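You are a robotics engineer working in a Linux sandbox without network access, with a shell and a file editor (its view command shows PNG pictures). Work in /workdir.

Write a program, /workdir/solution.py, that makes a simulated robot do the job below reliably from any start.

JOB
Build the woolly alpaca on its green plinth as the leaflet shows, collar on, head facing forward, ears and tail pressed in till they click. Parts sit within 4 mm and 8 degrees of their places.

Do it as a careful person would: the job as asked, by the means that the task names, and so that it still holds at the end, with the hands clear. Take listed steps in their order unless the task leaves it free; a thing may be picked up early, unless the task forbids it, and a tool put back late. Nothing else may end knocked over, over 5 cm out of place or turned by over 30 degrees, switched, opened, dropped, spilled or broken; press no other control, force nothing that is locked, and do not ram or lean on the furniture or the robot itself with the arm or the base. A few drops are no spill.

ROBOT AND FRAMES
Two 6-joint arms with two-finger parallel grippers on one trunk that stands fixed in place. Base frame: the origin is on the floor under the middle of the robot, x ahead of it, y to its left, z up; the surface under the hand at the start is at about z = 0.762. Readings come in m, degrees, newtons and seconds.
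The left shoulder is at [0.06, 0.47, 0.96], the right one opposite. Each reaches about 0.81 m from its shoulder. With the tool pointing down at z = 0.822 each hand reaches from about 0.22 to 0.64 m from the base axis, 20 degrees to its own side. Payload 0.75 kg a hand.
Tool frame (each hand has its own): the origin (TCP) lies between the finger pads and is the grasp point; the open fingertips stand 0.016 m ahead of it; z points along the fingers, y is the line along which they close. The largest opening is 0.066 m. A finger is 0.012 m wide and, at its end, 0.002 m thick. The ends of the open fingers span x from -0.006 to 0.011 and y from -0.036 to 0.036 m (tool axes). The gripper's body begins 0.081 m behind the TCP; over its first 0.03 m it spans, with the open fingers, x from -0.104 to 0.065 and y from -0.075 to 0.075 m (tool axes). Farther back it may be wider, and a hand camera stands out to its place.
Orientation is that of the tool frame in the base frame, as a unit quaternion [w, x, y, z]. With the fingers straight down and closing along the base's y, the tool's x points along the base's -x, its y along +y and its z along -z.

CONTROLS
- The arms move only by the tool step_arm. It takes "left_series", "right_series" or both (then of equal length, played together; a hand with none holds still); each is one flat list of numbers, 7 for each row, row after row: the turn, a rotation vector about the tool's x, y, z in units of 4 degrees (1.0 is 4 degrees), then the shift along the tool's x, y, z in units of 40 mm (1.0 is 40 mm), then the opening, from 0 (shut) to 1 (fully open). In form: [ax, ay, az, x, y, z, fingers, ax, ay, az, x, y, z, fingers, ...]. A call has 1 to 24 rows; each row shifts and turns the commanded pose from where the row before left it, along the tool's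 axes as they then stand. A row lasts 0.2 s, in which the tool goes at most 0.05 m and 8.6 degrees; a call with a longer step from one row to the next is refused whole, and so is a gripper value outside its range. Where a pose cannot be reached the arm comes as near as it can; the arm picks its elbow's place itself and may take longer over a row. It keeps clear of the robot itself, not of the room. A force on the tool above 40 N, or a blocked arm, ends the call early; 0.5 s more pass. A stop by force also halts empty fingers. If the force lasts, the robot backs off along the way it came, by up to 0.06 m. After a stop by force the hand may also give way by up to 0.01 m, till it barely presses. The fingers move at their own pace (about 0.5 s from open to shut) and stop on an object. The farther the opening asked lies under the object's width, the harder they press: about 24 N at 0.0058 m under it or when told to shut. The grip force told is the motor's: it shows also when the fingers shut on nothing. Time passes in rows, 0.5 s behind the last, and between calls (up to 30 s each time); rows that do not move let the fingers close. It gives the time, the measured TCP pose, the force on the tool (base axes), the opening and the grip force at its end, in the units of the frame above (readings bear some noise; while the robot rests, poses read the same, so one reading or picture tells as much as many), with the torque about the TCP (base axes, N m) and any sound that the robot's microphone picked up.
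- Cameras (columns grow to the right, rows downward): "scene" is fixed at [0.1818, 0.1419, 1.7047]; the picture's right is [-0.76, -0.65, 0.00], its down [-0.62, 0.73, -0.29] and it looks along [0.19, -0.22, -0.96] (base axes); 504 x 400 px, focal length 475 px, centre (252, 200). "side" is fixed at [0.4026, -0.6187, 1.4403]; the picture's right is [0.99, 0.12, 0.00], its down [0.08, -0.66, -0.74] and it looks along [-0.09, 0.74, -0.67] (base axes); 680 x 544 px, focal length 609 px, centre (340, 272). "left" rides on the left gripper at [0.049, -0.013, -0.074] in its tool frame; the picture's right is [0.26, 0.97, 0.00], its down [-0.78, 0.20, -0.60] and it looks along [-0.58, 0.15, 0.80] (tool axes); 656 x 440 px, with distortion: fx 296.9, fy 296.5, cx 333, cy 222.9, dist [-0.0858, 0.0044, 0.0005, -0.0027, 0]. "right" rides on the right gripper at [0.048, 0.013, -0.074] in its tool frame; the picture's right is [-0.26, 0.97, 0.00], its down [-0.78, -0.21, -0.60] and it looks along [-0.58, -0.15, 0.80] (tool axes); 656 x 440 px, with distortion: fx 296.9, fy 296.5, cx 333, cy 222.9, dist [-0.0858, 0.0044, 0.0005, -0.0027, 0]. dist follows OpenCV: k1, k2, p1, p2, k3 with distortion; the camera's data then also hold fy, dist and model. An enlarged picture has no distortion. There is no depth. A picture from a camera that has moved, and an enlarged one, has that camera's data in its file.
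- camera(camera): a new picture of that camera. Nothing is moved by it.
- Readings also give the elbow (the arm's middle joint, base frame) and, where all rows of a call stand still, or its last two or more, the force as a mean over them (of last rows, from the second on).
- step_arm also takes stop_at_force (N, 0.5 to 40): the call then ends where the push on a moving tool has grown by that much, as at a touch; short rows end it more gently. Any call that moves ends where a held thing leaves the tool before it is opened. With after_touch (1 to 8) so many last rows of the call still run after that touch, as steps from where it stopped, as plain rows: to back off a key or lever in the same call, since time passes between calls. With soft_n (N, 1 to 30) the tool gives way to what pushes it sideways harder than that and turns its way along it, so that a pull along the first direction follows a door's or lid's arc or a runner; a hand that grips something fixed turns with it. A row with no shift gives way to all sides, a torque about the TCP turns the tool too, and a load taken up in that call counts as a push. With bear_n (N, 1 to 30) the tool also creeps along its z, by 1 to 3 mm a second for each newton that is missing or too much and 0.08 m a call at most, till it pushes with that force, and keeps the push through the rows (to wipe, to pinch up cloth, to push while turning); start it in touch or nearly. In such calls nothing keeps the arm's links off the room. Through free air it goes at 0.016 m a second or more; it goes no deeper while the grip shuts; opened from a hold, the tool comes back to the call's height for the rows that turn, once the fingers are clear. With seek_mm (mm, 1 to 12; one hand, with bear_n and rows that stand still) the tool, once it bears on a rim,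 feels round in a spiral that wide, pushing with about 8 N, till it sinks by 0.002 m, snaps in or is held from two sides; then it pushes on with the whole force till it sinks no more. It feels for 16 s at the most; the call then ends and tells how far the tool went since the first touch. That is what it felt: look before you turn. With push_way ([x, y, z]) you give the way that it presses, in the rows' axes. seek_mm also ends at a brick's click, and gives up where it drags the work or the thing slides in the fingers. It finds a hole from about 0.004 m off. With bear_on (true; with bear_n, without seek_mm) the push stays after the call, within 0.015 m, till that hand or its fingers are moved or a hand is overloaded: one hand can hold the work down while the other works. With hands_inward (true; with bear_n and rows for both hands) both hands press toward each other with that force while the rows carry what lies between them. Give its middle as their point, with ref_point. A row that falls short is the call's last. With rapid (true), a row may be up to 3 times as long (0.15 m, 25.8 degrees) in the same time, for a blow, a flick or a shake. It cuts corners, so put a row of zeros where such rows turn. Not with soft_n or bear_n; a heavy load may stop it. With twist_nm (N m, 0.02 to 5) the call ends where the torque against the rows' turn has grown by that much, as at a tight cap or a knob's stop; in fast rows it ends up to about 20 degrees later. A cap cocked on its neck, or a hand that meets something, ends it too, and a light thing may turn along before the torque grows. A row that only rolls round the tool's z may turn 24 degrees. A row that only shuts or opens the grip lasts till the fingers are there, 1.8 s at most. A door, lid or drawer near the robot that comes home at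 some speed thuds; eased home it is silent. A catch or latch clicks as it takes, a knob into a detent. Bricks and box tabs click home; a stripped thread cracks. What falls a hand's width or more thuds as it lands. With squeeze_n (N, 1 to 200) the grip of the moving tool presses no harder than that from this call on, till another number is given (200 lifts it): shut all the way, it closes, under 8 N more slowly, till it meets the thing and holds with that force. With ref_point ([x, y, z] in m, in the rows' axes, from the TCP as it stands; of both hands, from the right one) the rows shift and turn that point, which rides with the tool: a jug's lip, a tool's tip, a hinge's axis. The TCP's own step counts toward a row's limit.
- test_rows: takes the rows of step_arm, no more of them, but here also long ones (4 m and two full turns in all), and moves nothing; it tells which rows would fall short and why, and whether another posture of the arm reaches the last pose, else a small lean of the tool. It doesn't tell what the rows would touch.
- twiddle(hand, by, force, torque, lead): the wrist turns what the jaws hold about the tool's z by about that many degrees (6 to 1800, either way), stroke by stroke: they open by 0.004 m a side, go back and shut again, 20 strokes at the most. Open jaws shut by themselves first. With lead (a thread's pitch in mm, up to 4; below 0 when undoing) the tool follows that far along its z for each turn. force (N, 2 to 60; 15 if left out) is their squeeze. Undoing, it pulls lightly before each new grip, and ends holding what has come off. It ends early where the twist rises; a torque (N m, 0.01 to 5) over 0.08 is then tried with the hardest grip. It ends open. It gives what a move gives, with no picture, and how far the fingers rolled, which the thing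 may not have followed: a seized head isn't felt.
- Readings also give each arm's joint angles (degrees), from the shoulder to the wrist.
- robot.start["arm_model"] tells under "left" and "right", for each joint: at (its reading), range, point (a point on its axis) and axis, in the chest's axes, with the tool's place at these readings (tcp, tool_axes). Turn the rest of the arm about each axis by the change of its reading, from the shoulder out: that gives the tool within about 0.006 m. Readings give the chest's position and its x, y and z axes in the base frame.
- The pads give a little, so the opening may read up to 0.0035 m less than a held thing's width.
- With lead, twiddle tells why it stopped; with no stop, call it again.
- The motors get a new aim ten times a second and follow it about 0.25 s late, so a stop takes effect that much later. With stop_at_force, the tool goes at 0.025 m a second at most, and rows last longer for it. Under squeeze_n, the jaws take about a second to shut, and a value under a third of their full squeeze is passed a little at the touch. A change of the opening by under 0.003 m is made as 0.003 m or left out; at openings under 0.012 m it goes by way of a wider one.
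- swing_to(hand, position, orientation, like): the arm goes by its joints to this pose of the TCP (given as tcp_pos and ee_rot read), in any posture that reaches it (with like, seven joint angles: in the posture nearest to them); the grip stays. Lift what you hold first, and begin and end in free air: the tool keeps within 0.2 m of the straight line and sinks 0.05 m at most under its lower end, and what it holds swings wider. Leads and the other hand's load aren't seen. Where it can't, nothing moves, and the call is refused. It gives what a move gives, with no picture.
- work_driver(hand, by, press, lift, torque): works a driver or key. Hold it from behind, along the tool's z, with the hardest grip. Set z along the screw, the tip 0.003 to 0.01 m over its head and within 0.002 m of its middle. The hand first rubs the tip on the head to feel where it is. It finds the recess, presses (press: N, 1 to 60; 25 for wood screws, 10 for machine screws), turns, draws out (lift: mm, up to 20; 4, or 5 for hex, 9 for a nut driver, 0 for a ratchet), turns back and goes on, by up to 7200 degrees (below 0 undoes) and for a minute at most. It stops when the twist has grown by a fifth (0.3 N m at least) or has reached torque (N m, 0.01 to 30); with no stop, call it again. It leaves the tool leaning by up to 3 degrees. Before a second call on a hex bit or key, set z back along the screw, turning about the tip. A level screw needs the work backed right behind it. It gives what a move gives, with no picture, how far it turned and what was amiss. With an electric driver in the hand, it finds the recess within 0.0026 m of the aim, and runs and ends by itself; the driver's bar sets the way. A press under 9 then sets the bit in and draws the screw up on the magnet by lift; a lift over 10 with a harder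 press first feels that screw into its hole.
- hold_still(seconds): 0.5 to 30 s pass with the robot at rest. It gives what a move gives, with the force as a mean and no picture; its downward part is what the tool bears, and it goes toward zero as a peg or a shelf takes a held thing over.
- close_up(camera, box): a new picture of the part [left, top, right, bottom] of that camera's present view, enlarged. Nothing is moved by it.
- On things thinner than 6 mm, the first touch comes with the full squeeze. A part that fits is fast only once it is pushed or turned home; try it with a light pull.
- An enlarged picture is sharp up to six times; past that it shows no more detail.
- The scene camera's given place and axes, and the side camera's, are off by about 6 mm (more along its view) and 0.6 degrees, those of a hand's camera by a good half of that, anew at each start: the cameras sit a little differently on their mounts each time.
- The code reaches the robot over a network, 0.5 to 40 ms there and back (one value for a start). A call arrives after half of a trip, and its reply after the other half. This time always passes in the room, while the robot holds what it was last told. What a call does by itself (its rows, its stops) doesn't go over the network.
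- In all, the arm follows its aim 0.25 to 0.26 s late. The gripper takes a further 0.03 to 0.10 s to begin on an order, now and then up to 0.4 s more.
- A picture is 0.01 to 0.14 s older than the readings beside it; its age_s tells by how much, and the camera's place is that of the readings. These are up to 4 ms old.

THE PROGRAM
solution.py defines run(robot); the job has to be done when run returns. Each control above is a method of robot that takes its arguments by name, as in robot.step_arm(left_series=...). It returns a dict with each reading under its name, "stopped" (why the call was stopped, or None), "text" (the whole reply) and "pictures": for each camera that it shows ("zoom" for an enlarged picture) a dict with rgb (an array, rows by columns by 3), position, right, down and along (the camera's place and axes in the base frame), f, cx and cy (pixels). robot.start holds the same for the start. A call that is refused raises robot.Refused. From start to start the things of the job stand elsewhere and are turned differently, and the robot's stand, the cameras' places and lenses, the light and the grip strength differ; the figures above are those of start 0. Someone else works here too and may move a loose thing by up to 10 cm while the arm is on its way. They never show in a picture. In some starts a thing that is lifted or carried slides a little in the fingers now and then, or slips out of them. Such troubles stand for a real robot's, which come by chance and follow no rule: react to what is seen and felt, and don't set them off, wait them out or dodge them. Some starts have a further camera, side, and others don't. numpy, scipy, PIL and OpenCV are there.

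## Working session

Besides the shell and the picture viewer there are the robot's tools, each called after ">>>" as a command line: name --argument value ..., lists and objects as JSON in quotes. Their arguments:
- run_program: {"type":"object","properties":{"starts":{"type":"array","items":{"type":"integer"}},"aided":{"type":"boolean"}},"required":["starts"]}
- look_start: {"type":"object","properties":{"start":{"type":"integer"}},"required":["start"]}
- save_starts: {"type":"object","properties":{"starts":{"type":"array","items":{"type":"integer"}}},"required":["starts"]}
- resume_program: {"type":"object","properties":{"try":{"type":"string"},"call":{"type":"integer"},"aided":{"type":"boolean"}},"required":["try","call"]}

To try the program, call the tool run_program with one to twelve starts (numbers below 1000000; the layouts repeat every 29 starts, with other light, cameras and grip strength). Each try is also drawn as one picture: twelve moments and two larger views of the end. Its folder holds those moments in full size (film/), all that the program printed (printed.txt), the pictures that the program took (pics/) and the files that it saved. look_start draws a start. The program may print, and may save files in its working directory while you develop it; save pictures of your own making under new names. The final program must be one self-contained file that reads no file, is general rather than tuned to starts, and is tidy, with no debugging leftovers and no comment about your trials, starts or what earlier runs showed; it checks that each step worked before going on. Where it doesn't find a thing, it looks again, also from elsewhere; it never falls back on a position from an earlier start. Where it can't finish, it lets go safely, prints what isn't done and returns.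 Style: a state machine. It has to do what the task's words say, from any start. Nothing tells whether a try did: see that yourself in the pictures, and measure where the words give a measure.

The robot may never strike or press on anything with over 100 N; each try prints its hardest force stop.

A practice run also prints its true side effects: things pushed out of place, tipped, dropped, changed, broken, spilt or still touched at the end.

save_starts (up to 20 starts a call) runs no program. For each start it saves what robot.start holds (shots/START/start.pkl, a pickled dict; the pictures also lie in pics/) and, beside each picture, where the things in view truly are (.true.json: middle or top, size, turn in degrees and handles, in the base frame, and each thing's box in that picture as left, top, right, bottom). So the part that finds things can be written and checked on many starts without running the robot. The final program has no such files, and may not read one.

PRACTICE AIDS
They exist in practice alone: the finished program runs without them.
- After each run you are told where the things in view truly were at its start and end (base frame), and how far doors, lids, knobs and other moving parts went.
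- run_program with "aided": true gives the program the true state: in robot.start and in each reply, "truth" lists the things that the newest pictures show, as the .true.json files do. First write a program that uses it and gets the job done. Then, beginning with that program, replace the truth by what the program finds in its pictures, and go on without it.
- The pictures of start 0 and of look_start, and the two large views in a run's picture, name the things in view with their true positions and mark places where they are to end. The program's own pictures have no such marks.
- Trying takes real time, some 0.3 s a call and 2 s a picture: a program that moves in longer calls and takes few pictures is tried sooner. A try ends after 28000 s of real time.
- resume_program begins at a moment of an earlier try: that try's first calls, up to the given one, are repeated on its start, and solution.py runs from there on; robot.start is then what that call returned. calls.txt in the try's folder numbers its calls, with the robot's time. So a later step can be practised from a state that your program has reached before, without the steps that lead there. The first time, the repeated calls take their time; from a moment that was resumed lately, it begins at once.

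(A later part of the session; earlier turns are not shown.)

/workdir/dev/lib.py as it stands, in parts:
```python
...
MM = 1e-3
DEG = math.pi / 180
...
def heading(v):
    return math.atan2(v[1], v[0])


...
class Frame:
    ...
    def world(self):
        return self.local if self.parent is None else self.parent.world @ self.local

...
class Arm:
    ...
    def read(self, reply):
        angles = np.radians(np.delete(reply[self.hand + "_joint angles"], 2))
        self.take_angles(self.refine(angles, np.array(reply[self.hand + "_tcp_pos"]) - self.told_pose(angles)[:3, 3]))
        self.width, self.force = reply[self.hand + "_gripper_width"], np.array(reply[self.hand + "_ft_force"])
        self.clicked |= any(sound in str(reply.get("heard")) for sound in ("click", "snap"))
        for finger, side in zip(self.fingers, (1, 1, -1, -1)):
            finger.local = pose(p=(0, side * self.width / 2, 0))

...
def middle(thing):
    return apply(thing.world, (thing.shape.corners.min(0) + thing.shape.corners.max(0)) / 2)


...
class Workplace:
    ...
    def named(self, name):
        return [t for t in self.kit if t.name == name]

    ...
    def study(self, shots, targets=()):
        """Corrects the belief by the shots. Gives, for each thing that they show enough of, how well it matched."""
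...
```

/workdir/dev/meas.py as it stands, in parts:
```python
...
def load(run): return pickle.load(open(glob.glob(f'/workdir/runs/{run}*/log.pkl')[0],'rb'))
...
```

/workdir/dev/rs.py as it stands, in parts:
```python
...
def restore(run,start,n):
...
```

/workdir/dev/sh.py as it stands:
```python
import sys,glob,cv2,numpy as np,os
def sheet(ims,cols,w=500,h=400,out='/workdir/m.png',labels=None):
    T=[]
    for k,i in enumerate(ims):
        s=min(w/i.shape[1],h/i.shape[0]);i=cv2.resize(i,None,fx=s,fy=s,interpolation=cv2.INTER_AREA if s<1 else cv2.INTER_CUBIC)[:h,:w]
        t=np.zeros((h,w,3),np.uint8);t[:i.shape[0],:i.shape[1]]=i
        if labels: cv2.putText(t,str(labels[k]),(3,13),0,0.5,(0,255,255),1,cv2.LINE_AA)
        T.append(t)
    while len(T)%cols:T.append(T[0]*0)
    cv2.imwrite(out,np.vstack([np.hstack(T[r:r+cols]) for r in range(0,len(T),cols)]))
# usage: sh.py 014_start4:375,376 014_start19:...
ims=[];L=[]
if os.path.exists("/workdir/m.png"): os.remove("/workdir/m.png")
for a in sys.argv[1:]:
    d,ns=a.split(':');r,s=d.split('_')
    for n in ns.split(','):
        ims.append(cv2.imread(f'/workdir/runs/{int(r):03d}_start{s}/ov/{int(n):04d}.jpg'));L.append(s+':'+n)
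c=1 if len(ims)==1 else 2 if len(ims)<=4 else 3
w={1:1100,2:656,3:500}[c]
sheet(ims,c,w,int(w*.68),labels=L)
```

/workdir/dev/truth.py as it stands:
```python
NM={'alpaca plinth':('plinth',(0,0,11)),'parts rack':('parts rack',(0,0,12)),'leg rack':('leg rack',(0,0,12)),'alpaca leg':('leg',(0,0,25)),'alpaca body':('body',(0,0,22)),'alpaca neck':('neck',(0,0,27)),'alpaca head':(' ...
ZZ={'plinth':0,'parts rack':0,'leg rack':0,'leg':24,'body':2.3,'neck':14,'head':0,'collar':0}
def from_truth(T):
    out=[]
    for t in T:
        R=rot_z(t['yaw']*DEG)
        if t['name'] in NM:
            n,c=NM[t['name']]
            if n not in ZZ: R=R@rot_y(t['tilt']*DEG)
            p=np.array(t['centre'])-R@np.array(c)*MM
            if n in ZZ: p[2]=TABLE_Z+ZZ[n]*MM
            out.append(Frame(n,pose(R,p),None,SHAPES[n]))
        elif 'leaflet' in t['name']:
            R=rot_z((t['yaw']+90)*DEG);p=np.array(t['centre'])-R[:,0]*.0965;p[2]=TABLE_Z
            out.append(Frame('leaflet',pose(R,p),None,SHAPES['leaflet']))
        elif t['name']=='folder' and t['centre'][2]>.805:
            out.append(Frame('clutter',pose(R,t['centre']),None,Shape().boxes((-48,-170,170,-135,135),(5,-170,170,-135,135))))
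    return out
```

```bash
cd /workdir && cat > /tmp/a.py <<'E'
import pickle,glob,collections
C=collections.Counter();ex={}
for f in sorted(glob.glob('/workdir/runs/01[3-6]*/log.pkl')):
    for i,(n,k,r) in enumerate(pickle.load(open(f,'rb')),1):
        for a,b in r.items():
            C[a]+=1; ex.setdefault(a,[]).append((f[14:-8],i,str(b)[:120]))
for a,c in C.items():
    print(c,a, ex[a][:6] if c<300 else '')
E
python3 /tmp/a.py
```

```text
10880 stopped 
7029 clock 
7029 left_tcp_pos 
7029 left_ee_rot 
7029 left_ft_force 
7029 left_moment 
7029 left_gripper_width 
7029 left_grip_force 
7029 left_joint angles 
7029 left_elbow 
7029 right_tcp_pos 
7029 right_ee_rot 
7029 right_ft_force 
7029 right_moment 
7029 right_gripper_width 
7029 right_grip_force 
7029 right_joint angles 
7029 right_elbow 
3510 right joints allow a turn about the tool's z of 
7029 chest position 
7029 chest axes 
10880 truth 
3519 left joints allow a turn about the tool's z of 
1851 4.00 times; it has an f, cx and cy of its own 
349 taken 
16 1.65 times; it has an f, cx and cy of its own [('014_start19', 44, ''), ('014_start19', 448, ''), ('014_start19', 520, ''), ('014_start4', 251, ''), ('015_start0', 178, ''), ('015_start0', 265, '')]
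9 1.81 times; it has an f, cx and cy of its own [('014_start19', 48, ''), ('015_start1', 346, ''), ('015_start1', 477, ''), ('015_start3', 564, ''), ('015_start6', 237, ''), ('016_start2', 527, '')]
428 left_mean force 
428 right_mean force 
1 1.31 times; it has an f, cx and cy of its own [('014_start19', 58, '')]
11 1.17 times; it has an f, cx and cy of its own [('014_start19', 62, ''), ('014_start19', 341, ''), ('015_start1', 56, ''), ('015_start1', 59, ''), ('015_start3', 149, ''), ('016_start1', 195, '')]
8 2.17 times; it has an f, cx and cy of its own [('014_start19', 63, ''), ('014_start4', 304, ''), ('015_start1', 304, ''), ('015_start2', 104, ''), ('016_start0', 92, ''), ('016_start0', 180, '')]
13 1.16 times; it has an f, cx and cy of its own [('014_start19', 66, ''), ('014_start19', 161, ''), ('014_start19', 197, ''), ('015_start6', 210, ''), ('016_start0', 237, ''), ('016_start1', 59, '')]
5 2.39 times; it has an f, cx and cy of its own [('014_start19', 67, ''), ('016_start0', 595, ''), ('016_start2', 101, ''), ('016_start5', 163, ''), ('016_start7', 176, '')]
6 2.09 times; it has an f, cx and cy of its own [('014_start19', 84, ''), ('015_start0', 277, ''), ('015_start2', 534, ''), ('015_start6', 372, ''), ('016_start0', 524, ''), ('016_start9', 113, '')]
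7 2.87 times; it has an f, cx and cy of its own [('014_start19', 85, ''), ('014_start19', 446, ''), ('014_start19', 618, ''), ('014_start4', 510, ''), ('014_start4', 807, ''), ('015_start2', 354, '')]
10 1.66 times; it has an f, cx and cy of its own [('014_start19', 87, ''), ('014_start4', 87, ''), ('014_start4', 266, ''), ('015_start1', 236, ''), ('015_start6', 301, ''), ('015_start7', 230, '')]
4 1.82 times; it has an f, cx and cy of its own [('014_start19', 91, ''), ('014_start4', 212, ''), ('015_start6', 355, ''), ('016_start2', 137, '')]
4 1.39 times; it has an f, cx and cy of its own [('014_start19', 102, ''), ('014_start19', 158, ''), ('015_start1', 101, ''), ('016_start9', 110, '')]
16 1.18 times; it has an f, cx and cy of its own [('014_start19', 104, ''), ('014_start19', 111, ''), ('014_start19', 121, ''), ('014_start19', 124, ''), ('014_start4', 64, ''), ('015_start1', 158, '')]
18 1.51 times; it has an f, cx and cy of its own [('014_start19', 105, ''), ('014_start19', 568, ''), ('014_start4', 133, ''), ('015_start1', 269, ''), ('015_start1', 301, ''), ('015_start3', 146, '')]
2 2.24 times; it has an f, cx and cy of its own [('014_start19', 112, ''), ('015_start0', 269, '')]
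7 2.27 times; it has an f, cx and cy of its own [('014_start19', 122, ''), ('014_start4', 587, ''), ('015_start0', 103, ''), ('015_start1', 463, ''), ('016_start0', 538, ''), ('016_start2', 221, '')]
6 2.22 times; it has an f, cx and cy of its own [('014_start19', 125, ''), ('014_start4', 673, ''), ('015_start2', 501, ''), ('015_start3', 405, ''), ('016_start0', 489, ''), ('016_start5', 135, '')]
11 3.51 times; it has an f, cx and cy of its own [('014_start19', 141, ''), ('014_start4', 126, ''), ('015_start1', 138, ''), ('015_start1', 232, ''), ('015_start1', 386, ''), ('015_start6', 111, '')]
4 2.67 times; it has an f, cx and cy of its own [('014_start19', 142, ''), ('014_start4', 327, ''), ('015_start3', 286, ''), ('016_start7', 247, '')]
10 1.64 times; it has an f, cx and cy of its own [('014_start19', 144, ''), ('014_start19', 287, ''), ('014_start4', 262, ''), ('015_start0', 87, ''), ('016_start0', 43, ''), ('016_start0', 222, '')]
8 1.87 times; it has an f, cx and cy of its own [('014_start19', 148, ''), ('014_start19', 404, ''), ('015_start1', 240, ''), ('015_start6', 44, ''), ('016_start1', 441, ''), ('016_start2', 311, '')]
3 2.23 times; it has an f, cx and cy of its own [('014_start19', 162, ''), ('016_start7', 571, ''), ('016_start9', 384, '')]
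10 1.15 times; it has an f, cx and cy of its own [('014_start19', 165, ''), ('014_start19', 375, ''), ('015_start1', 202, ''), ('015_start6', 153, ''), ('015_start6', 156, ''), ('016_start0', 240, '')]
11 2.37 times; it has an f, cx and cy of its own [('014_start19', 166, ''), ('014_start19', 565, ''), ('014_start4', 509, ''), ('014_start4', 555, ''), ('015_start1', 286, ''), ('015_start1', 312, '')]
3 2.11 times; it has an f, cx and cy of its own [('014_start19', 180, ''), ('015_start0', 182, ''), ('015_start0', 498, '')]
7 2.86 times; it has an f, cx and cy of its own [('014_start19', 181, ''), ('014_start4', 616, ''), ('015_start6', 397, ''), ('016_start2', 512, ''), ('016_start6', 400, ''), ('016_start9', 352, '')]
5 1.33 times; it has an f, cx and cy of its own [('014_start19', 183, ''), ('016_start5', 151, ''), ('016_start7', 64, ''), ('016_start7', 156, ''), ('016_start9', 447, '')]
6 1.52 times; it has an f, cx and cy of its own [('014_start19', 187, ''), ('014_start19', 625, ''), ('014_start19', 653, ''), ('015_start3', 270, ''), ('016_start0', 604, ''), ('016_start1', 253, '')]
12 1.24 times; it has an f, cx and cy of its own [('014_start19', 195, ''), ('015_start1', 361, ''), ('015_start2', 103, ''), ('015_start2', 149, ''), ('015_start3', 167, ''), ('016_start0', 113, '')]
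16 1.50 times; it has an f, cx and cy of its own [('014_start19', 198, ''), ('014_start4', 171, ''), ('014_start4', 245, ''), ('015_start0', 391, ''), ('015_start0', 479, ''), ('015_start0', 483, '')]
11 1.19 times; it has an f, cx and cy of its own [('014_start19', 204, ''), ('014_start19', 416, ''), ('014_start4', 61, ''), ('015_start0', 61, ''), ('015_start0', 64, ''), ('015_start3', 63, '')]
8 2.18 times; it has an f, cx and cy of its own [('014_start19', 205, ''), ('014_start19', 420, ''), ('015_start0', 545, ''), ('015_start1', 501, ''), ('015_start6', 104, ''), ('016_start0', 114, '')]
5 2.36 times; it has an f, cx and cy of its own [('014_start19', 222, ''), ('014_start4', 147, ''), ('015_start6', 375, ''), ('016_start5', 652, ''), ('016_start9', 332, '')]
5 2.62 times; it has an f, cx and cy of its own [('014_start19', 223, ''), ('015_start0', 431, ''), ('015_start3', 432, ''), ('016_start1', 517, ''), ('016_start2', 634, '')]
45 1.63 times; it has an f, cx and cy of its own [('014_start19', 225, ''), ('014_start19', 283, ''), ('014_start4', 519, ''), ('015_start0', 43, ''), ('015_start0', 226, ''), ('015_start6', 137, '')]
7 1.85 times; it has an f, cx and cy of its own [('014_start19', 229, ''), ('014_start4', 624, ''), ('015_start0', 448, ''), ('015_start2', 134, ''), ('015_start2', 227, ''), ('016_start2', 217, '')]
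12 1.11 times; it has an f, cx and cy of its own [('014_start19', 238, ''), ('014_start19', 241, ''), ('014_start19', 250, ''), ('014_start4', 707, ''), ('014_start4', 730, ''), ('016_start0', 394, '')]
2 2.55 times; it has an f, cx and cy of its own [('014_start19', 242, ''), ('016_start7', 291, '')]
2 2.94 times; it has an f, cx and cy of its own [('014_start19', 251, ''), ('016_start1', 278, '')]
7 1.74 times; it has an f, cx and cy of its own [('014_start19', 267, ''), ('014_start4', 91, ''), ('015_start2', 130, ''), ('015_start2', 444, ''), ('015_start5', 65, ''), ('016_start1', 337, '')]
5 2.91 times; it has an f, cx and cy of its own [('014_start19', 268, ''), ('015_start6', 442, ''), ('016_start5', 345, ''), ('016_start7', 134, ''), ('016_start7', 287, '')]
8 1.69 times; it has an f, cx and cy of its own [('014_start19', 270, ''), ('015_start1', 272, ''), ('015_start3', 306, ''), ('016_start1', 133, ''), ('016_start2', 133, ''), ('016_start2', 256, '')]
5 2.12 times; it has an f, cx and cy of its own [('014_start19', 273, ''), ('015_start1', 493, ''), ('015_start3', 210, ''), ('016_start0', 632, ''), ('016_start6', 496, '')]
5 2.43 times; it has an f, cx and cy of its own [('014_start19', 280, ''), ('014_start4', 499, ''), ('016_start0', 579, ''), ('016_start1', 429, ''), ('016_start6', 405, '')]
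2 3.47 times; it has an f, cx and cy of its own [('014_start19', 284, ''), ('016_start1', 238, '')]
1 4.11 times; it has an f, cx and cy of its own [('014_start19', 288, '')]
34 heard [('014_start19', 304, 'snap'), ('014_start19', 641, 'snap'), ('014_start19', 709, 'snap'), ('014_start4', 293, 'snap'), ('014_start4', 696, 'snap'), ('014_start4', 800, 'snap')]
1 2.93 times; it has an f, cx and cy of its own [('014_start19', 315, '')]
2 5.20 times; it has an f, cx and cy of its own [('014_start19', 316, ''), ('015_start0', 345, '')]
12 1.14 times; it has an f, cx and cy of its own [('014_start19', 318, ''), ('015_start0', 241, ''), ('015_start0', 369, ''), ('015_start1', 105, ''), ('015_start1', 112, ''), ('015_start1', 209, '')]
16 1.55 times; it has an f, cx and cy of its own [('014_start19', 321, ''), ('014_start19', 540, ''), ('014_start19', 690, ''), ('014_start4', 248, ''), ('014_start4', 733, ''), ('014_start4', 772, '')]
5 3.03 times; it has an f, cx and cy of its own [('014_start19', 339, ''), ('015_start6', 351, ''), ('016_start1', 127, ''), ('016_start2', 301, ''), ('016_start7', 344, '')]
10 1.61 times; it has an f, cx and cy of its own [('014_start19', 344, ''), ('015_start2', 266, ''), ('015_start7', 43, ''), ('015_start7', 145, ''), ('016_start0', 254, ''), ('016_start2', 271, '')]
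6 2.88 times; it has an f, cx and cy of its own [('014_start19', 373, ''), ('015_start1', 435, ''), ('015_start3', 389, ''), ('015_start3', 543, ''), ('016_start5', 183, ''), ('016_start7', 86, '')]
12 1.59 times; it has an f, cx and cy of its own [('014_start19', 378, ''), ('014_start19', 695, ''), ('015_start1', 316, ''), ('015_start2', 284, ''), ('015_start3', 132, ''), ('015_start3', 289, '')]
1 3.11 times; it has an f, cx and cy of its own [('014_start19', 396, '')]
11 1.89 times; it has an f, cx and cy of its own [('014_start19', 399, ''), ('014_start4', 47, ''), ('015_start3', 459, ''), ('015_start6', 141, ''), ('015_start6', 187, ''), ('015_start6', 360, '')]
13 1.09 times; it has an f, cx and cy of its own [('014_start19', 419, ''), ('014_start19', 424, ''), ('014_start19', 622, ''), ('014_start19', 720, ''), ('015_start6', 247, ''), ('015_start6', 250, '')]
7 2.40 times; it has an f, cx and cy of its own [('014_start19', 425, ''), ('014_start4', 376, ''), ('014_start4', 485, ''), ('015_start2', 174, ''), ('016_start2', 349, ''), ('016_start7', 157, '')]
7 1.99 times; it has an f, cx and cy of its own [('014_start19', 445, ''), ('014_start19', 489, ''), ('014_start4', 259, ''), ('015_start2', 181, ''), ('015_start3', 344, ''), ('016_start6', 399, '')]
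6 1.92 times; it has an f, cx and cy of its own [('014_start19', 451, ''), ('015_start1', 90, ''), ('015_start1', 471, ''), ('016_start0', 261, ''), ('016_start1', 90, ''), ('016_start7', 236, '')]
10 2.50 times; it has an f, cx and cy of its own [('014_start19', 458, ''), ('014_start4', 386, ''), ('014_start4', 415, ''), ('014_start4', 450, ''), ('014_start4', 584, ''), ('014_start4', 590, '')]
2 2.58 times; it has an f, cx and cy of its own [('014_start19', 461, ''), ('015_start3', 278, '')]
1 3.31 times; it has an f, cx and cy of its own [('014_start19', 473, '')]
12 1.58 times; it has an f, cx and cy of its own [('014_start19', 476, ''), ('014_start19', 591, ''), ('014_start4', 242, ''), ('014_start4', 680, ''), ('015_start1', 86, ''), ('015_start1', 515, '')]
5 2.07 times; it has an f, cx and cy of its own [('014_start19', 479, ''), ('015_start2', 372, ''), ('015_start3', 48, ''), ('016_start5', 615, ''), ('016_start8', 47, '')]
3 2.69 times; it has an f, cx and cy of its own [('014_start19', 486, ''), ('016_start1', 356, ''), ('016_start7', 250, '')]
1 4.89 times; it has an f, cx and cy of its own [('014_start19', 490, '')]
7 2.48 times; it has an f, cx and cy of its own [('014_start19', 495, ''), ('014_start4', 430, ''), ('014_start4', 467, ''), ('014_start4', 481, ''), ('014_start4', 496, ''), ('014_start4', 615, '')]
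5 5.77 times; it has an f, cx and cy of its own [('014_start19', 496, ''), ('015_start3', 411, ''), ('016_start6', 425, ''), ('016_start7', 401, ''), ('016_start7', 607, '')]
3 2.96 times; it has an f, cx and cy of its own [('014_start19', 517, ''), ('015_start1', 370, ''), ('016_start1', 274, '')]
2 3.73 times; it has an f, cx and cy of its own [('014_start19', 518, ''), ('015_start6', 413, '')]
6 1.90 times; it has an f, cx and cy of its own [('014_start19', 524, ''), ('015_start1', 187, ''), ('015_start1', 351, ''), ('016_start1', 219, ''), ('016_start1', 375, ''), ('016_start5', 413, '')]
4 1.86 times; it has an f, cx and cy of its own [('014_start19', 536, ''), ('016_start2', 177, ''), ('016_start7', 277, ''), ('016_start9', 229, '')]
2 3.20 times; it has an f, cx and cy of its own [('014_start19', 541, ''), ('016_start5', 527, '')]
3 1.79 times; it has an f, cx and cy of its own [('014_start19', 544, ''), ('015_start6', 324, ''), ('016_start7', 331, '')]
1 3.75 times; it has an f, cx and cy of its own [('014_start19', 545, '')]
2 4.27 times; it has an f, cx and cy of its own [('014_start19', 566, ''), ('016_start7', 296, '')]
9 1.95 times; it has an f, cx and cy of its own [('014_start19', 571, ''), ('014_start4', 619, ''), ('015_start0', 47, ''), ('015_start1', 446, ''), ('015_start1', 449, ''), ('015_start2', 353, '')]
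9 2.21 times; it has an f, cx and cy of its own [('014_start19', 582, ''), ('015_start0', 83, ''), ('015_start0', 505, ''), ('015_start1', 276, ''), ('016_start7', 48, ''), ('016_start7', 92, '')]
14 1.49 times; it has an f, cx and cy of its own [('014_start19', 585, ''), ('015_start1', 53, ''), ('015_start2', 146, ''), ('015_start3', 484, ''), ('016_start0', 502, ''), ('016_start0', 506, '')]
2 4.08 times; it has an f, cx and cy of its own [('014_start19', 586, ''), ('016_start0', 340, '')]
1 4.82 times; it has an f, cx and cy of its own [('014_start19', 592, '')]
1 5.79 times; it has an f, cx and cy of its own [('014_start19', 619, '')]
4 2.70 times; it has an f, cx and cy of its own [('014_start19', 648, ''), ('015_start2', 247, ''), ('016_start1', 424, ''), ('016_start1', 564, '')]
2 1.03 times; it has an f, cx and cy of its own [('014_start19', 650, ''), ('014_start19', 741, '')]
4 2.78 times; it has an f, cx and cy of its own [('014_start19', 671, ''), ('015_start1', 403, ''), ('015_start1', 434, ''), ('015_start2', 400, '')]
9 1.72 times; it has an f, cx and cy of its own [('014_start19', 673, ''), ('015_start2', 177, ''), ('015_start5', 45, ''), ('015_start5', 145, ''), ('015_start5', 185, ''), ('015_start5', 205, '')]
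< truncated lines 116-246 >
...5, ''), ('016_start2', 392, ''), ('016_start6', 318, '')]
1 2.85 times; it has an f, cx and cy of its own [('015_start1', 298, '')]
1 4.22 times; it has an f, cx and cy of its own [('015_start1', 317, '')]
11 1.62 times; it has an f, cx and cy of its own [('015_start1', 320, ''), ('015_start3', 236, ''), ('015_start3', 546, ''), ('015_start6', 233, ''), ('015_start7', 111, ''), ('015_start8', 108, '')]
2 5.04 times; it has an f, cx and cy of its own [('015_start1', 321, ''), ('015_start6', 325, '')]
3 5.75 times; it has an f, cx and cy of its own [('015_start1', 343, ''), ('015_start6', 352, ''), ('016_start0', 432, '')]
4 2.68 times; it has an f, cx and cy of its own [('015_start1', 365, ''), ('015_start2', 244, ''), ('015_start6', 417, ''), ('016_start5', 620, '')]
5 1.10 times; it has an f, cx and cy of its own [('015_start1', 369, ''), ('016_start2', 364, ''), ('016_start2', 405, ''), ('016_start2', 407, ''), ('016_start2', 438, '')]
2 1.97 times; it has an f, cx and cy of its own [('015_start1', 385, ''), ('016_start5', 460, '')]
1 4.86 times; it has an f, cx and cy of its own [('015_start1', 413, '')]
9 1.48 times; it has an f, cx and cy of its own [('015_start1', 460, ''), ('015_start2', 192, ''), ('016_start0', 498, ''), ('016_start2', 97, ''), ('016_start5', 512, ''), ('016_start6', 475, '')]
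2 4.04 times; it has an f, cx and cy of its own [('015_start1', 475, ''), ('016_start6', 472, '')]
2 4.69 times; it has an f, cx and cy of its own [('015_start1', 478, ''), ('016_start5', 602, '')]
1 5.39 times; it has an f, cx and cy of its own [('015_start1', 491, '')]
4 3.46 times; it has an f, cx and cy of its own [('015_start1', 513, ''), ('015_start3', 109, ''), ('016_start2', 240, ''), ('016_start6', 512, '')]
3 3.71 times; it has an f, cx and cy of its own [('015_start1', 516, ''), ('016_start0', 605, ''), ('016_start5', 576, '')]
4 3.56 times; it has an f, cx and cy of its own [('015_start2', 65, ''), ('015_start2', 153, ''), ('016_start0', 206, ''), ('016_start7', 504, '')]
6 4.40 times; it has an f, cx and cy of its own [('015_start2', 83, ''), ('015_start2', 401, ''), ('015_start6', 135, ''), ('015_start6', 230, ''), ('016_start1', 459, ''), ('016_start2', 513, '')]
3 1.47 times; it has an f, cx and cy of its own [('015_start2', 100, ''), ('016_start1', 56, ''), ('016_start5', 526, '')]
2 3.61 times; it has an f, cx and cy of its own [('015_start2', 111, ''), ('016_start0', 410, '')]
2 4.45 times; it has an f, cx and cy of its own [('015_start2', 128, ''), ('016_start2', 131, '')]
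1 3.22 times; it has an f, cx and cy of its own [('015_start2', 150, '')]
4 2.20 times; it has an f, cx and cy of its own [('015_start2', 196, ''), ('016_start1', 524, ''), ('016_start5', 550, ''), ('016_start6', 493, '')]
7 3.52 times; it has an f, cx and cy of its own [('015_start2', 224, ''), ('016_start1', 209, ''), ('016_start2', 130, ''), ('016_start2', 198, ''), ('016_start6', 239, ''), ('016_start6', 259, '')]
2 2.30 times; it has an f, cx and cy of its own [('015_start2', 231, ''), ('016_start1', 458, '')]
3 2.74 times; it has an f, cx and cy of its own [('015_start2', 264, ''), ('016_start0', 600, ''), ('016_start5', 509, '')]
6 2.15 times; it has an f, cx and cy of its own [('015_start2', 269, ''), ('015_start6', 528, ''), ('016_start1', 82, ''), ('016_start5', 106, ''), ('016_start5', 467, ''), ('016_start9', 465, '')]
7 1.88 times; it has an f, cx and cy of its own [('015_start2', 318, ''), ('015_start2', 432, ''), ('015_start2', 460, ''), ('015_start2', 465, ''), ('016_start1', 173, ''), ('016_start1', 437, '')]
12 2.13 times; it has an f, cx and cy of its own [('015_start2', 331, ''), ('015_start3', 102, ''), ('015_start3', 395, ''), ('015_start3', 549, ''), ('016_start0', 378, ''), ('016_start2', 322, '')]
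3 4.41 times; it has an f, cx and cy of its own [('015_start2', 373, ''), ('015_start6', 181, ''), ('016_start2', 490, '')]
4 2.63 times; it has an f, cx and cy of its own [('015_start2', 376, ''), ('015_start6', 496, ''), ('016_start5', 484, ''), ('016_start7', 393, '')]
7 4.42 times; it has an f, cx and cy of its own [('015_start2', 377, ''), ('016_start2', 171, ''), ('016_start2', 495, ''), ('016_start7', 454, ''), ('016_start7', 470, ''), ('016_start9', 173, '')]
5 1.75 times; it has an f, cx and cy of its own [('015_start2', 418, ''), ('015_start2', 446, ''), ('015_start8', 63, ''), ('016_start2', 559, ''), ('016_start9', 49, '')]
4 1.76 times; it has an f, cx and cy of its own [('015_start2', 474, ''), ('015_start6', 89, ''), ('016_start6', 116, ''), ('016_start7', 231, '')]
1 2.53 times; it has an f, cx and cy of its own [('015_start2', 488, '')]
2 3.65 times; it has an f, cx and cy of its own [('015_start2', 517, ''), ('016_start0', 329, '')]
3 3.14 times; it has an f, cx and cy of its own [('015_start3', 64, ''), ('015_start3', 481, ''), ('016_start5', 211, '')]
1 1.30 times; it has an f, cx and cy of its own [('015_start3', 67, '')]
1 3.60 times; it has an f, cx and cy of its own [('015_start3', 68, '')]
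1 4.28 times; it has an f, cx and cy of its own [('015_start3', 130, '')]
3 3.10 times; it has an f, cx and cy of its own [('015_start3', 150, ''), ('016_start5', 66, ''), ('016_start6', 181, '')]
4 3.69 times; it has an f, cx and cy of its own [('015_start3', 165, ''), ('016_start2', 603, ''), ('016_start5', 532, ''), ('016_start9', 486, '')]
6 2.06 times; it has an f, cx and cy of its own [('015_start3', 190, ''), ('015_start6', 83, ''), ('016_start1', 47, ''), ('016_start1', 256, ''), ('016_start6', 110, ''), ('016_start9', 351, '')]
1 4.50 times; it has an f, cx and cy of its own [('015_start3', 191, '')]
8 1.20 times; it has an f, cx and cy of its own [('015_start3', 209, ''), ('016_start2', 190, ''), ('016_start2', 197, ''), ('016_start2', 318, ''), ('016_start6', 370, ''), ('016_start7', 203, '')]
3 1.34 times; it has an f, cx and cy of its own [('015_start3', 216, ''), ('016_start6', 93, ''), ('016_start9', 442, '')]
3 3.44 times; it has an f, cx and cy of its own [('015_start3', 217, ''), ('016_start2', 233, ''), ('016_start2', 600, '')]
5 3.54 times; it has an f, cx and cy of its own [('015_start3', 233, ''), ('015_start3', 271, ''), ('015_start6', 251, ''), ('016_start1', 254, ''), ('016_start6', 185, '')]
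2 4.33 times; it has an f, cx and cy of its own [('015_start3', 234, ''), ('016_start8', 86, '')]
8 2.01 times; it has an f, cx and cy of its own [('015_start3', 240, ''), ('015_start6', 484, ''), ('016_start0', 100, ''), ('016_start0', 409, ''), ('016_start1', 465, ''), ('016_start5', 556, '')]
7 1.08 times; it has an f, cx and cy of its own [('015_start3', 251, ''), ('015_start3', 254, ''), ('015_start3', 257, ''), ('015_start6', 374, ''), ('016_start0', 391, ''), ('016_start1', 355, '')]
3 3.09 times; it has an f, cx and cy of its own [('015_start3', 290, ''), ('015_start6', 154, ''), ('016_start6', 353, '')]
1 3.57 times; it has an f, cx and cy of its own [('015_start3', 293, '')]
5 1.04 times; it has an f, cx and cy of its own [('015_start3', 360, ''), ('015_start6', 371, ''), ('016_start6', 277, ''), ('016_start6', 373, ''), ('016_start6', 376, '')]
5 2.76 times; it has an f, cx and cy of its own [('015_start3', 410, ''), ('015_start6', 487, ''), ('016_start5', 476, ''), ('016_start7', 430, ''), ('016_start9', 262, '')]
3 1.84 times; it has an f, cx and cy of its own [('015_start3', 465, ''), ('016_start2', 551, ''), ('016_start5', 607, '')]
5 1.45 times; it has an f, cx and cy of its own [('015_start3', 477, ''), ('015_start6', 455, ''), ('016_start5', 531, ''), ('016_start7', 270, ''), ('016_start7', 453, '')]
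1 4.51 times; it has an f, cx and cy of its own [('015_start3', 499, '')]
2 2.26 times; it has an f, cx and cy of its own [('015_start3', 512, ''), ('016_start2', 259, '')]
1 4.72 times; it has an f, cx and cy of its own [('015_start3', 592, '')]
30 0.79 times; it has an f, cx and cy of its own [('015_start5', 46, ''), ('015_start5', 66, ''), ('015_start5', 86, ''), ('015_start5', 106, ''), ('015_start5', 126, ''), ('015_start5', 146, '')]
8 3.50 times; it has an f, cx and cy of its own [('015_start6', 134, ''), ('015_start6', 157, ''), ('016_start0', 135, ''), ('016_start1', 232, ''), ('016_start1', 397, ''), ('016_start5', 69, '')]
2 1.37 times; it has an f, cx and cy of its own [('015_start6', 150, ''), ('015_start6', 199, '')]
1 4.14 times; it has an f, cx and cy of its own [('015_start6', 317, '')]
1 2.83 times; it has an f, cx and cy of its own [('015_start6', 409, '')]
1 5.09 times; it has an f, cx and cy of its own [('015_start6', 418, '')]
2 2.60 times; it has an f, cx and cy of its own [('015_start6', 441, ''), ('016_start2', 494, '')]
1 4.09 times; it has an f, cx and cy of its own [('015_start6', 459, '')]
1 4.70 times; it has an f, cx and cy of its own [('015_start6', 463, '')]
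1 5.51 times; it has an f, cx and cy of its own [('015_start6', 482, '')]
2 3.77 times; it has an f, cx and cy of its own [('015_start6', 504, ''), ('016_start9', 401, '')]
8 4.43 times; it has an f, cx and cy of its own [('016_start0', 136, ''), ('016_start0', 181, ''), ('016_start0', 220, ''), ('016_start1', 83, ''), ('016_start6', 161, ''), ('016_start6', 210, '')]
2 3.17 times; it has an f, cx and cy of its own [('016_start0', 160, ''), ('016_start5', 294, '')]
3 2.10 times; it has an f, cx and cy of its own [('016_start0', 187, ''), ('016_start5', 204, ''), ('016_start6', 374, '')]
1 3.84 times; it has an f, cx and cy of its own [('016_start0', 241, '')]
2 3.24 times; it has an f, cx and cy of its own [('016_start0', 333, ''), ('016_start9', 279, '')]
1 4.13 times; it has an f, cx and cy of its own [('016_start0', 334, '')]
2 2.79 times; it has an f, cx and cy of its own [('016_start0', 346, ''), ('016_start6', 416, '')]
1 4.91 times; it has an f, cx and cy of its own [('016_start0', 347, '')]
1 3.95 times; it has an f, cx and cy of its own [('016_start0', 369, '')]
1 5.73 times; it has an f, cx and cy of its own [('016_start0', 370, '')]
1 3.00 times; it has an f, cx and cy of its own [('016_start0', 395, '')]
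1 2.64 times; it has an f, cx and cy of its own [('016_start0', 431, '')]
1 2.59 times; it has an f, cx and cy of its own [('016_start0', 456, '')]
1 3.64 times; it has an f, cx and cy of its own [('016_start0', 503, '')]
1 4.10 times; it has an f, cx and cy of its own [('016_start0', 507, '')]
1 4.38 times; it has an f, cx and cy of its own [('016_start0', 525, '')]
2 1.98 times; it has an f, cx and cy of its own [('016_start0', 531, ''), ('016_start2', 589, '')]
1 3.37 times; it has an f, cx and cy of its own [('016_start0', 542, '')]
2 3.79 times; it has an f, cx and cy of its own [('016_start0', 546, ''), ('016_start5', 626, '')]
3 3.48 times; it has an f, cx and cy of its own [('016_start1', 150, ''), ('016_start5', 232, ''), ('016_start5', 257, '')]
3 4.37 times; it has an f, cx and cy of its own [('016_start1', 166, ''), ('016_start2', 78, ''), ('016_start5', 83, '')]
2 4.01 times; it has an f, cx and cy of its own [('016_start1', 307, ''), ('016_start7', 377, '')]
1 4.80 times; it has an f, cx and cy of its own [('016_start1', 311, '')]
1 2.98 times; it has an f, cx and cy of its own [('016_start1', 360, '')]
2 2.51 times; it has an f, cx and cy of its own [('016_start1', 401, ''), ('016_start2', 377, '')]
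3 4.74 times; it has an f, cx and cy of its own [('016_start1', 402, ''), ('016_start6', 420, ''), ('016_start7', 397, '')]
3 2.61 times; it has an f, cx and cy of its own [('016_start1', 423, ''), ('016_start5', 365, ''), ('016_start5', 601, '')]
1 2.28 times; it has an f, cx and cy of its own [('016_start1', 472, '')]
1 3.68 times; it has an f, cx and cy of its own [('016_start1', 480, '')]
1 4.65 times; it has an f, cx and cy of its own [('016_start1', 565, '')]
2 3.12 times; it has an f, cx and cy of its own [('016_start2', 151, ''), ('016_start9', 62, '')]
1 4.52 times; it has an f, cx and cy of its own [('016_start2', 581, '')]
1 4.66 times; it has an f, cx and cy of its own [('016_start2', 635, '')]
2 2.97 times; it has an f, cx and cy of its own [('016_start5', 136, ''), ('016_start9', 371, '')]
1 1.27 times; it has an f, cx and cy of its own [('016_start5', 200, '')]
2 2.89 times; it has an f, cx and cy of its own [('016_start5', 301, ''), ('016_start5', 318, '')]
1 3.36 times; it has an f, cx and cy of its own [('016_start5', 377, '')]
1 3.99 times; it has an f, cx and cy of its own [('016_start5', 381, '')]
1 5.21 times; it has an f, cx and cy of its own [('016_start5', 410, '')]
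2 1.02 times; it has an f, cx and cy of its own [('016_start5', 433, ''), ('016_start5', 436, '')]
1 4.54 times; it has an f, cx and cy of its own [('016_start5', 481, '')]
1 4.53 times; it has an f, cx and cy of its own [('016_start5', 485, '')]
1 4.49 times; it has an f, cx and cy of its own [('016_start5', 510, '')]
1 3.25 times; it has an f, cx and cy of its own [('016_start6', 322, '')]
1 3.97 times; it has an f, cx and cy of its own [('016_start6', 326, '')]
1 5.41 times; it has an f, cx and cy of its own [('016_start6', 354, '')]
2 3.78 times; it has an f, cx and cy of its own [('016_start6', 453, ''), ('016_start7', 431, '')]
1 4.87 times; it has an f, cx and cy of its own [('016_start6', 476, '')]
1 5.49 times; it has an f, cx and cy of its own [('016_start6', 494, '')]
1 2.71 times; it has an f, cx and cy of its own [('016_start7', 267, '')]
1 3.90 times; it has an f, cx and cy of its own [('016_start7', 321, '')]
1 5.43 times; it has an f, cx and cy of its own [('016_start7', 322, '')]
2 0.99 times; it has an f, cx and cy of its own [('016_start7', 343, ''), ('016_start7', 347, '')]
1 2.29 times; it has an f, cx and cy of its own [('016_start7', 479, '')]
1 4.76 times; it has an f, cx and cy of its own [('016_start7', 572, '')]
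2 left hand out of reach, approached as far as the arm can [('016_start8', 60, "row 5 (row 5: the arm would meet the robot's body; short by 0.004 m and 0.0 degrees)"), ('016_start8', 61, "row 1 (row 1: the arm would meet the robot's body; short by 0.025 m and 2.0 degrees)")]
1 4.34 times; it has an f, cx and cy of its own [('016_start8', 67, '')]
1 1.32 times; it has an f, cx and cy of its own [('016_start9', 58, '')]
1 3.39 times; it has an f, cx and cy of its own [('016_start9', 120, '')]
2 4.23 times; it has an f, cx and cy of its own [('016_start9', 135, ''), ('016_start9', 223, '')]
1 3.16 times; it has an f, cx and cy of its own [('016_start9', 156, '')]
1 3.28 times; it has an f, cx and cy of its own [('016_start9', 283, '')]
1 3.98 times; it has an f, cx and cy of its own [('016_start9', 287, '')]
1 5.22 times; it has an f, cx and cy of its own [('016_start9', 310, '')]
1 3.83 times; it has an f, cx and cy of its own [('016_start9', 382, '')]
1 2.54 times; it has an f, cx and cy of its own [('016_start9', 404, '')]
1 4.92 times; it has an f, cx and cy of its own [('016_start9', 405, '')]
1 3.74 times; it has an f, cx and cy of its own [('016_start9', 448, '')]
```

```bash
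cd /workdir && awk -F'[][]' '$2>=316 && $2<=360' runs/016_start2/trace.txt | cut -c1-170; echo ...; awk -F'[][]' '$2>=446 && $2<=470' runs/016_start2/trace.txt | cut -c1-170
```

```text
[316]   n 0 [0. 0. 5.] -> [-0.7 -0.8 -0.4 -0.2  0.1 -0.1] F [ 1.  0. -2.] h -100.8
[318] study [318] *neck=0.83 [-1.5  0.6  0.1  0.4  1.1  0.2] 0.0s
[318] == CARRY
[319] travel left [ 46.   3. 116.  27.  17. -27.] err [ 0.2 -0.2 -0.2 -0.8  0.1  1. ] 0.0s
[320] travel right [52. 30. 73.  2. 41. -2.] err [-0.2 -0.   0.1  0.5  0.1 -0.6] 0.2s
[320] == ALIGN
[322] study [321, 322] *neck=0.81 [-0.1 -0.   0.   0.  -0.   0.1] [-0.2 -0.2 -0.2 -0.6  0.3  0.1] 0.1s
[323]   n None [  0.3   1.8 -12. ] -> [ 1.3  0.5 -0.   0.1 -0.  -0.2] F [-0. -1.  1.] h 22.3
[323] settle True 1 [  0.3   1.8 -13.3] -> [ 1.3  0.5 -1.3  0.1 -0.  -0.2]
[325] study [324, 325] *neck=0.80 [-0.1  0.   0.  -0.  -0.   0. ] [-0.3  0.  -0.1 -0.1  0.1 -0.1] 0.1s
[326]   n None [ 1.8  0.6 -5. ] -> [ 1.4  0.4  0.1  0.1 -0.   0.1] F [-0.  1.  2.] h 16.9
[327]   n None [1.4 0.4 0.1] -> [ 0.8  0.2  1.3  0.1 -0.1  0.1] F [-2. -5. -0.] h 15.7
[328]   n None [0.8 0.2 1.3] -> [-0.3  0.   1.4  0.1  0.4 -0.2] F [ 3.  4. -0.] h 15.6
[329]   n None [-0.3  0.   1.4] -> [-0.8 -0.7  0.5 -0.3  0.3  0.4] F [-0. -1. -1.] h 16.5
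[330]   n None [-0.8 -0.7  0.5] -> [-0.9 -0.5  0.8 -0.1  0.3  0.3] F [-4. -4. -0.] h 16.2
[331]   n None [-0.9 -0.5  0.8] -> [-0.7 -2.  -2.1 -0.1 -0.   0.3] F [-0. -0. -2.] h 19.1
[332]   n None [-0.7 -2.  -2.1] -> [-0.9 -1.   1.3 -0.1  0.3  0.1] F [ 5.  5. -0.] h 15.7
[333]   n None [-0.9 -1.   1.3] -> [-0.5 -0.5  0.8  0.1  0.2 -0. ] F [ 1.  2. -3.] h 16.2
[333] settle True 8 [ 1.8  0.6 -5. ] -> [-0.5 -0.5  0.8  0.1  0.2 -0. ]
[333] == INSERT
[334]   n 0.00 [-0.5 -0.5 -2.2] -> [-1.1 -0.1  0.6  0.3  0.3  0. ] F [-0. -1.  0.] h 13.3
[335]   n 0.00 [-1.1 -0.1 -2.2] -> [-0.6 -0.4 -1.2  0.1 -0.   0.5] F [ 1.  2. -1.] h 12.3
[336]   n 0.00 [-0.6 -0.4 -2.2] -> [-1.2 -0.9 -2.1 -0.1  0.1  0.6] F [-1. -4.  3.] h 12.3
[337]   n 0.80 [-1.2 -0.9 -2.2] -> [-1.2 -0.7 -2.1 -0.1  0.1  0.5] F [-2. -2.  4.] h 12.1
[338]   n 1.60 [-1.2 -0.7 -2.2] -> [-0.4 -0.2 -2.  -0.1  0.3  0.1] F [4. 5. 0.] h 12.0
[339]   n 2.40 [-0.4 -0.2 -2.2] -> [-0.2 -0.1 -1.8 -0.1 -0.   0.2] F [-2. -3.  6.] h 11.5
[340]   n 3 [-0.2 -0.1 -2.2] -> [-1.1 -0.8 -2.5 -0.3  0.   0.3] F [-3. -4.  5.] h 11.8
[341]   n 3 [-1.1 -0.8 -2.2] -> [-0.2 -0.1 -1.8 -0.1  0.  -0.1] F [3. 6. 2.] h 11.4
[342]   n 3 [-0.2 -0.1 -2.2] -> [-0.8 -0.8 -2.2 -0.6  0.1  0.5] F [1. 0. 8.] h 11.3
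[343]   n 0 [-0.8 -0.8  6.7] -> [-0.4 -0.4  1.5  0.1 -0.3  0.3] F [ 1.  1. -4.] h 16.5
[343] settle True 1 [-0.8 -0.8  6.7] -> [-0.4 -0.4  1.5  0.1 -0.3  0.3]
[343] == ALIGN
[345] study [344, 345] *neck=0.81 [-0.1  0.   0.   0.  -0.   0.1] [-0.2 -0.5  0.2 -0.6  0.4 -0.3] 0.1s
[346]   n None [0.1 0.1 4.5] -> [-1.7  0.1 -0.1  0.4  0.1  0.4] F [ 4.  5. -1.] h 21.1
[347]   n None [-1.7  0.1 -0.1] -> [-1.  -0.9  0.  -0.   0.3  0.1] F [ 4.  5. -1.] h 21.0
[347] settle True 2 [0.1 0.1 4.5] -> [-1.  -0.9  0.  -0.   0.3  0.1]
[349] study [348, 349] *neck=0.80 [-0.   0.   0.   0.  -0.   0.1] [-0.3  0.  -0.  -0.1  0.  -0.4] 0.1s
[350]   n None [-0.5 -1.  -3.8] -> [ 0.   0.6 -0.4  0.2  0.2  0.6] F [ 0. -1.  2.] h 17.4
[351]   n None [ 0.   0.6 -0.4] -> [ 1.1  2.   0.8  0.6 -0.1  0.6] F [-1.  0. -2.] h 16.2
[352]   n None [1.1 2.  0.8] -> [-0.1  0.3 -0.9  0.2  0.3  0.6] F [ 1.  1. -0.] h 17.9
[352] settle True 3 [-0.5 -1.  -3.8] -> [-0.1  0.3 -0.9  0.2  0.3  0.6]
[352] == INSERT
[353]   n 0.00 [-0.1  0.3 -2.2] -> [-0.1  0.  -0.4  0.2  0.4  0.6] F [-1. -2.  1.] h 16.1
[354]   n 0.00 [-0.1  0.  -2.2] -> [0.3 0.7 0.6 0.5 0.1 0.6] F [-1. -1.  2.] h 13.2
[355]   n 0.00 [ 0.3  0.7 -2.2] -> [-0.9 -0.2 -0.9  0.2  0.4  0.6] F [-0.  1.  2.] h 12.0
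[356]   n 0.00 [-0.9 -0.2 -2.2] -> [-1.5 -1.5 -2.1 -0.3  0.5  0. ] F [1. 0. 6.] h 11.9
[357]   n 0.80 [-1.5 -1.5 -2.2] -> [-1.3 -1.4 -2.1 -0.3  0.5  0. ] F [-3. -4.  2.] h 11.8
[358]   n 1.60 [-1.3 -1.4 -2.2] -> [-1.1 -1.1 -2.3 -0.3  0.4  0.2] F [-3. -2.  3.] h 11.9
[359]   n 2.40 [-1.1 -1.1 -2.2] -> [-0.4 -0.4 -1.9 -0.2 -0.1  0.1] F [-0. -1.  5.] h 11.5
[360]   n 3 [-0.4 -0.4 -2.2] -> [-0.5 -0.7 -2.7 -0.1 -0.   0.3] F [-3. -3.  4.] h 12.0
...
[446]   n 0.00 [-1.2 -1.1 -2.2] -> [-1.5 -1.1 -2.2  0.1 -0.3 -0.4] F [ 2.  3. -2.] h 12.3
[447]   n 0.80 [-1.5 -1.1 -2.2] -> [-0.1 -0.  -2.2 -0.3 -0.1 -0.5] F [3. 4. 0.] h 12.3
[448]   n 1.60 [-0.1 -0.  -2.2] -> [-0.1  0.  -2.2 -0.2 -0.2 -0.6] F [-2. -2.  3.] h 12.3
[449]   n 0 [-0.1  0.   5.7] -> [ 0.9 -0.3 -0.7 -0.5 -0.2 -0.7] F [ 1.  1. -3.] h 18.7
[449] settle True 1 [-0.1  0.   5.7] -> [ 0.9 -0.3 -0.7 -0.5 -0.2 -0.7]
[449] == ALIGN
[451] study [450, 451] *neck=0.77 [ 0.  0.  0. -0. -0. -0.] [-0.  -0.2  0.1 -0.1 -0.1  0.2] 0.3s
[452]   n None [ 1.2 -0.   2.6] -> [-0.   0.4  0.6 -0.  -0.   0. ] F [-4. -4. -1.] h 20.4
[452] settle True 1 [ 1.2 -0.   2.6] -> [-0.   0.4  0.6 -0.  -0.   0. ]
[454] study [453, 454] *neck=0.79 [ 0.  0.  0. -0. -0. -0.] [ 0.1 -0.2 -0.1 -0.1 -0.1  0.1] 0.1s
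[455]   n None [ 0.3  0.5 -3.3] -> [-0.8  0.  -0.1 -0.   0.   0. ] F [-0.  1.  1.] h 17.1
[456]   n None [-0.8  0.  -0.1] -> [-0.   0.5  0.7  0.1 -0.3  0.4] F [ 0. -0. -1.] h 16.3
[456] settle True 2 [ 0.3  0.5 -3.3] -> [-0.   0.5  0.7  0.1 -0.3  0.4]
[456] == INSERT
[457]   n 0.00 [-0.   0.5 -2.2] -> [ 0.6  0.4  0.5 -0.2 -0.2  0.2] F [ 0. -0.  2.] h 13.6
[458]   n 0.00 [ 0.6  0.4 -2.2] -> [-0.4 -0.7 -1.1 -0.2 -0.1  0.2] F [-3. -3. -0.] h 12.5
[459]   n 0.00 [-0.4 -0.7 -2.2] -> [-1.9 -1.6 -2.  -0.6  0.2  0.4] F [1. 2. 6.] h 12.4
[460]   n 0.80 [-1.9 -1.6 -2.2] -> [-1.1 -1.  -2.2 -0.5 -0.1  0.3] F [-2. -2.  3.] h 12.3
[461]   n 1.60 [-1.1 -1.  -2.2] -> [-0.6 -0.2 -2.  -0.2 -0.3 -0. ] F [-2. -3.  3.] h 12.1
[461] == RELEASE
[462] grip 34.10 33.90
[463]   n 0 [0. 0. 7.] -> [ 0.8  0.4 -1.2 -0.4  0.2 -0. ] F [ 1.  2. -2.]
[464]   n 0 [0.8 0.4 5.8] -> [ 0.8  1.1  2.3  0.1 -0.  -0.1] F [-2. -3. -1.]
[465]   n 0 [0.8 1.1 2.3] -> [ 0.8  1.   2.3  0.2  0.  -0.2] F [-2. -3. -0.]
[466]   n 0 [0.8 1.  2.3] -> [ 0.5  0.6  1.   0.2  0.  -0.2] F [-4. -4.  0.]
[467]   n 0 [0.5 0.6 1. ] -> [ 0.3  0.6  1.   0.1 -0.1  0.1] F [-2. -1. -0.]
[468] == CHECK
[470] study [469, 470] *neck=0.82 [ 0.1  0.3  0.  -0.   0.   0. ] [ 0.3 -0.1  0.3 -0.2  0.6 -0.4] 0.2s
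[470] RESULT neck True [-0.5 -0.1  0.2] 0.63 click False misses 8
[470] == CHOOSE
[470] PLAN collar left to collar [40.  0. 44.] tilt 23 open 60 w 38 1.9s
[470] == REACH
```

```bash
cd /workdir && cat > /tmp/a.py <<'E'
exec(open('/workdir/dev/rs.py').read())
L=load('016_start2')
for i in (321,324,344,348,450,453,469):
    t=L[i-1][2]['truth']
    print(i,[(x['name'],x.get('middle'),x.get('turn_deg',x.get('turn')),{k:v for k,v in x.items() if k not in('name','middle','box','size')}) for x in t if x['name'] in('alpaca neck','alpaca body')])
for n in (324,348,453):
    job,w,shots,targets=restore(16,2,n)
    w.study(shots,targets)
    for nm in('neck','body'):
        t=w.named(nm)[0];print(n,nm,(middle(t)/MM).round(1),np.degrees(heading(t.world[:3,0])).round(1),(t.world[:3,2]/DEG).round(1)[:2])
E
python3 /tmp/a.py; python3 dev/sh.py 16_2:348,349,453,454
```

```text
321 [('alpaca body', None, None, {'centre': [0.429, -0.023, 0.86], 'yaw': 87.0, 'tilt': 0, 'foot_top_z': [0.836, 0.885]}), ('alpaca neck', None, None, {'centre': [0.431, 0.016, 0.944], 'yaw': 9.0, 'tilt': 1, 'foot_top_z': [0.903, 0.985]})]
324 [('alpaca body', None, None, {'centre': [0.429, -0.023, 0.86], 'yaw': 87.0, 'tilt': 0, 'foot_top_z': [0.836, 0.885]}), ('alpaca neck', None, None, {'centre': [0.429, 0.016, 0.932], 'yaw': 9.0, 'tilt': 0, 'foot_top_z': [0.89, 0.973]})]
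344 [('alpaca body', None, None, {'centre': [0.429, -0.023, 0.86], 'yaw': 87.0, 'tilt': 0, 'foot_top_z': [0.835, 0.885]}), ('alpaca neck', None, None, {'centre': [0.431, 0.017, 0.926], 'yaw': 5.0, 'tilt': 1, 'foot_top_z': [0.885, 0.967]})]
348 [('alpaca body', None, None, {'centre': [0.429, -0.023, 0.86], 'yaw': 87.0, 'tilt': 0, 'foot_top_z': [0.835, 0.885]}), ('alpaca neck', None, None, {'centre': [0.431, 0.018, 0.93], 'yaw': 6.0, 'tilt': 0, 'foot_top_z': [0.889, 0.971]})]
450 [('alpaca body', None, None, {'centre': [0.429, -0.023, 0.86], 'yaw': 87.0, 'tilt': 0, 'foot_top_z': [0.835, 0.885]}), ('alpaca neck', None, None, {'centre': [0.429, 0.017, 0.928], 'yaw': 13.0, 'tilt': 0, 'foot_top_z': [0.887, 0.969]})]
453 [('alpaca body', None, None, {'centre': [0.429, -0.023, 0.86], 'yaw': 87.0, 'tilt': 0, 'foot_top_z': [0.835, 0.885]}), ('alpaca neck', None, None, {'centre': [0.43, 0.017, 0.93], 'yaw': 12.0, 'tilt': 0, 'foot_top_z': [0.889, 0.971]})]
469 [('alpaca body', None, None, {'centre': [0.429, -0.023, 0.86], 'yaw': 87.0, 'tilt': 0, 'foot_top_z': [0.835, 0.885]}), ('alpaca neck', None, None, {'centre': [0.431, 0.017, 0.91], 'yaw': -3.0, 'tilt': 0, 'foot_top_z': [0.869, 0.951]})]
324 neck [430.2  17.7 931.1] -93.0 [-0.3  0.3]
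324 body [430.2 -21.8 860.1] 87.0 [-0.5  0. ]
348 neck [431.9  19.1 929.9] -95.8 [-0.8  0. ]
348 body [430.1 -21.8 860.1] 87.2 [-0.6 -0. ]
453 neck [431.   17.8 929.7] -87.4 [-0.8  0. ]
453 body [430.2 -21.7 860.3] 87.4 [-0.7 -0.1]
```

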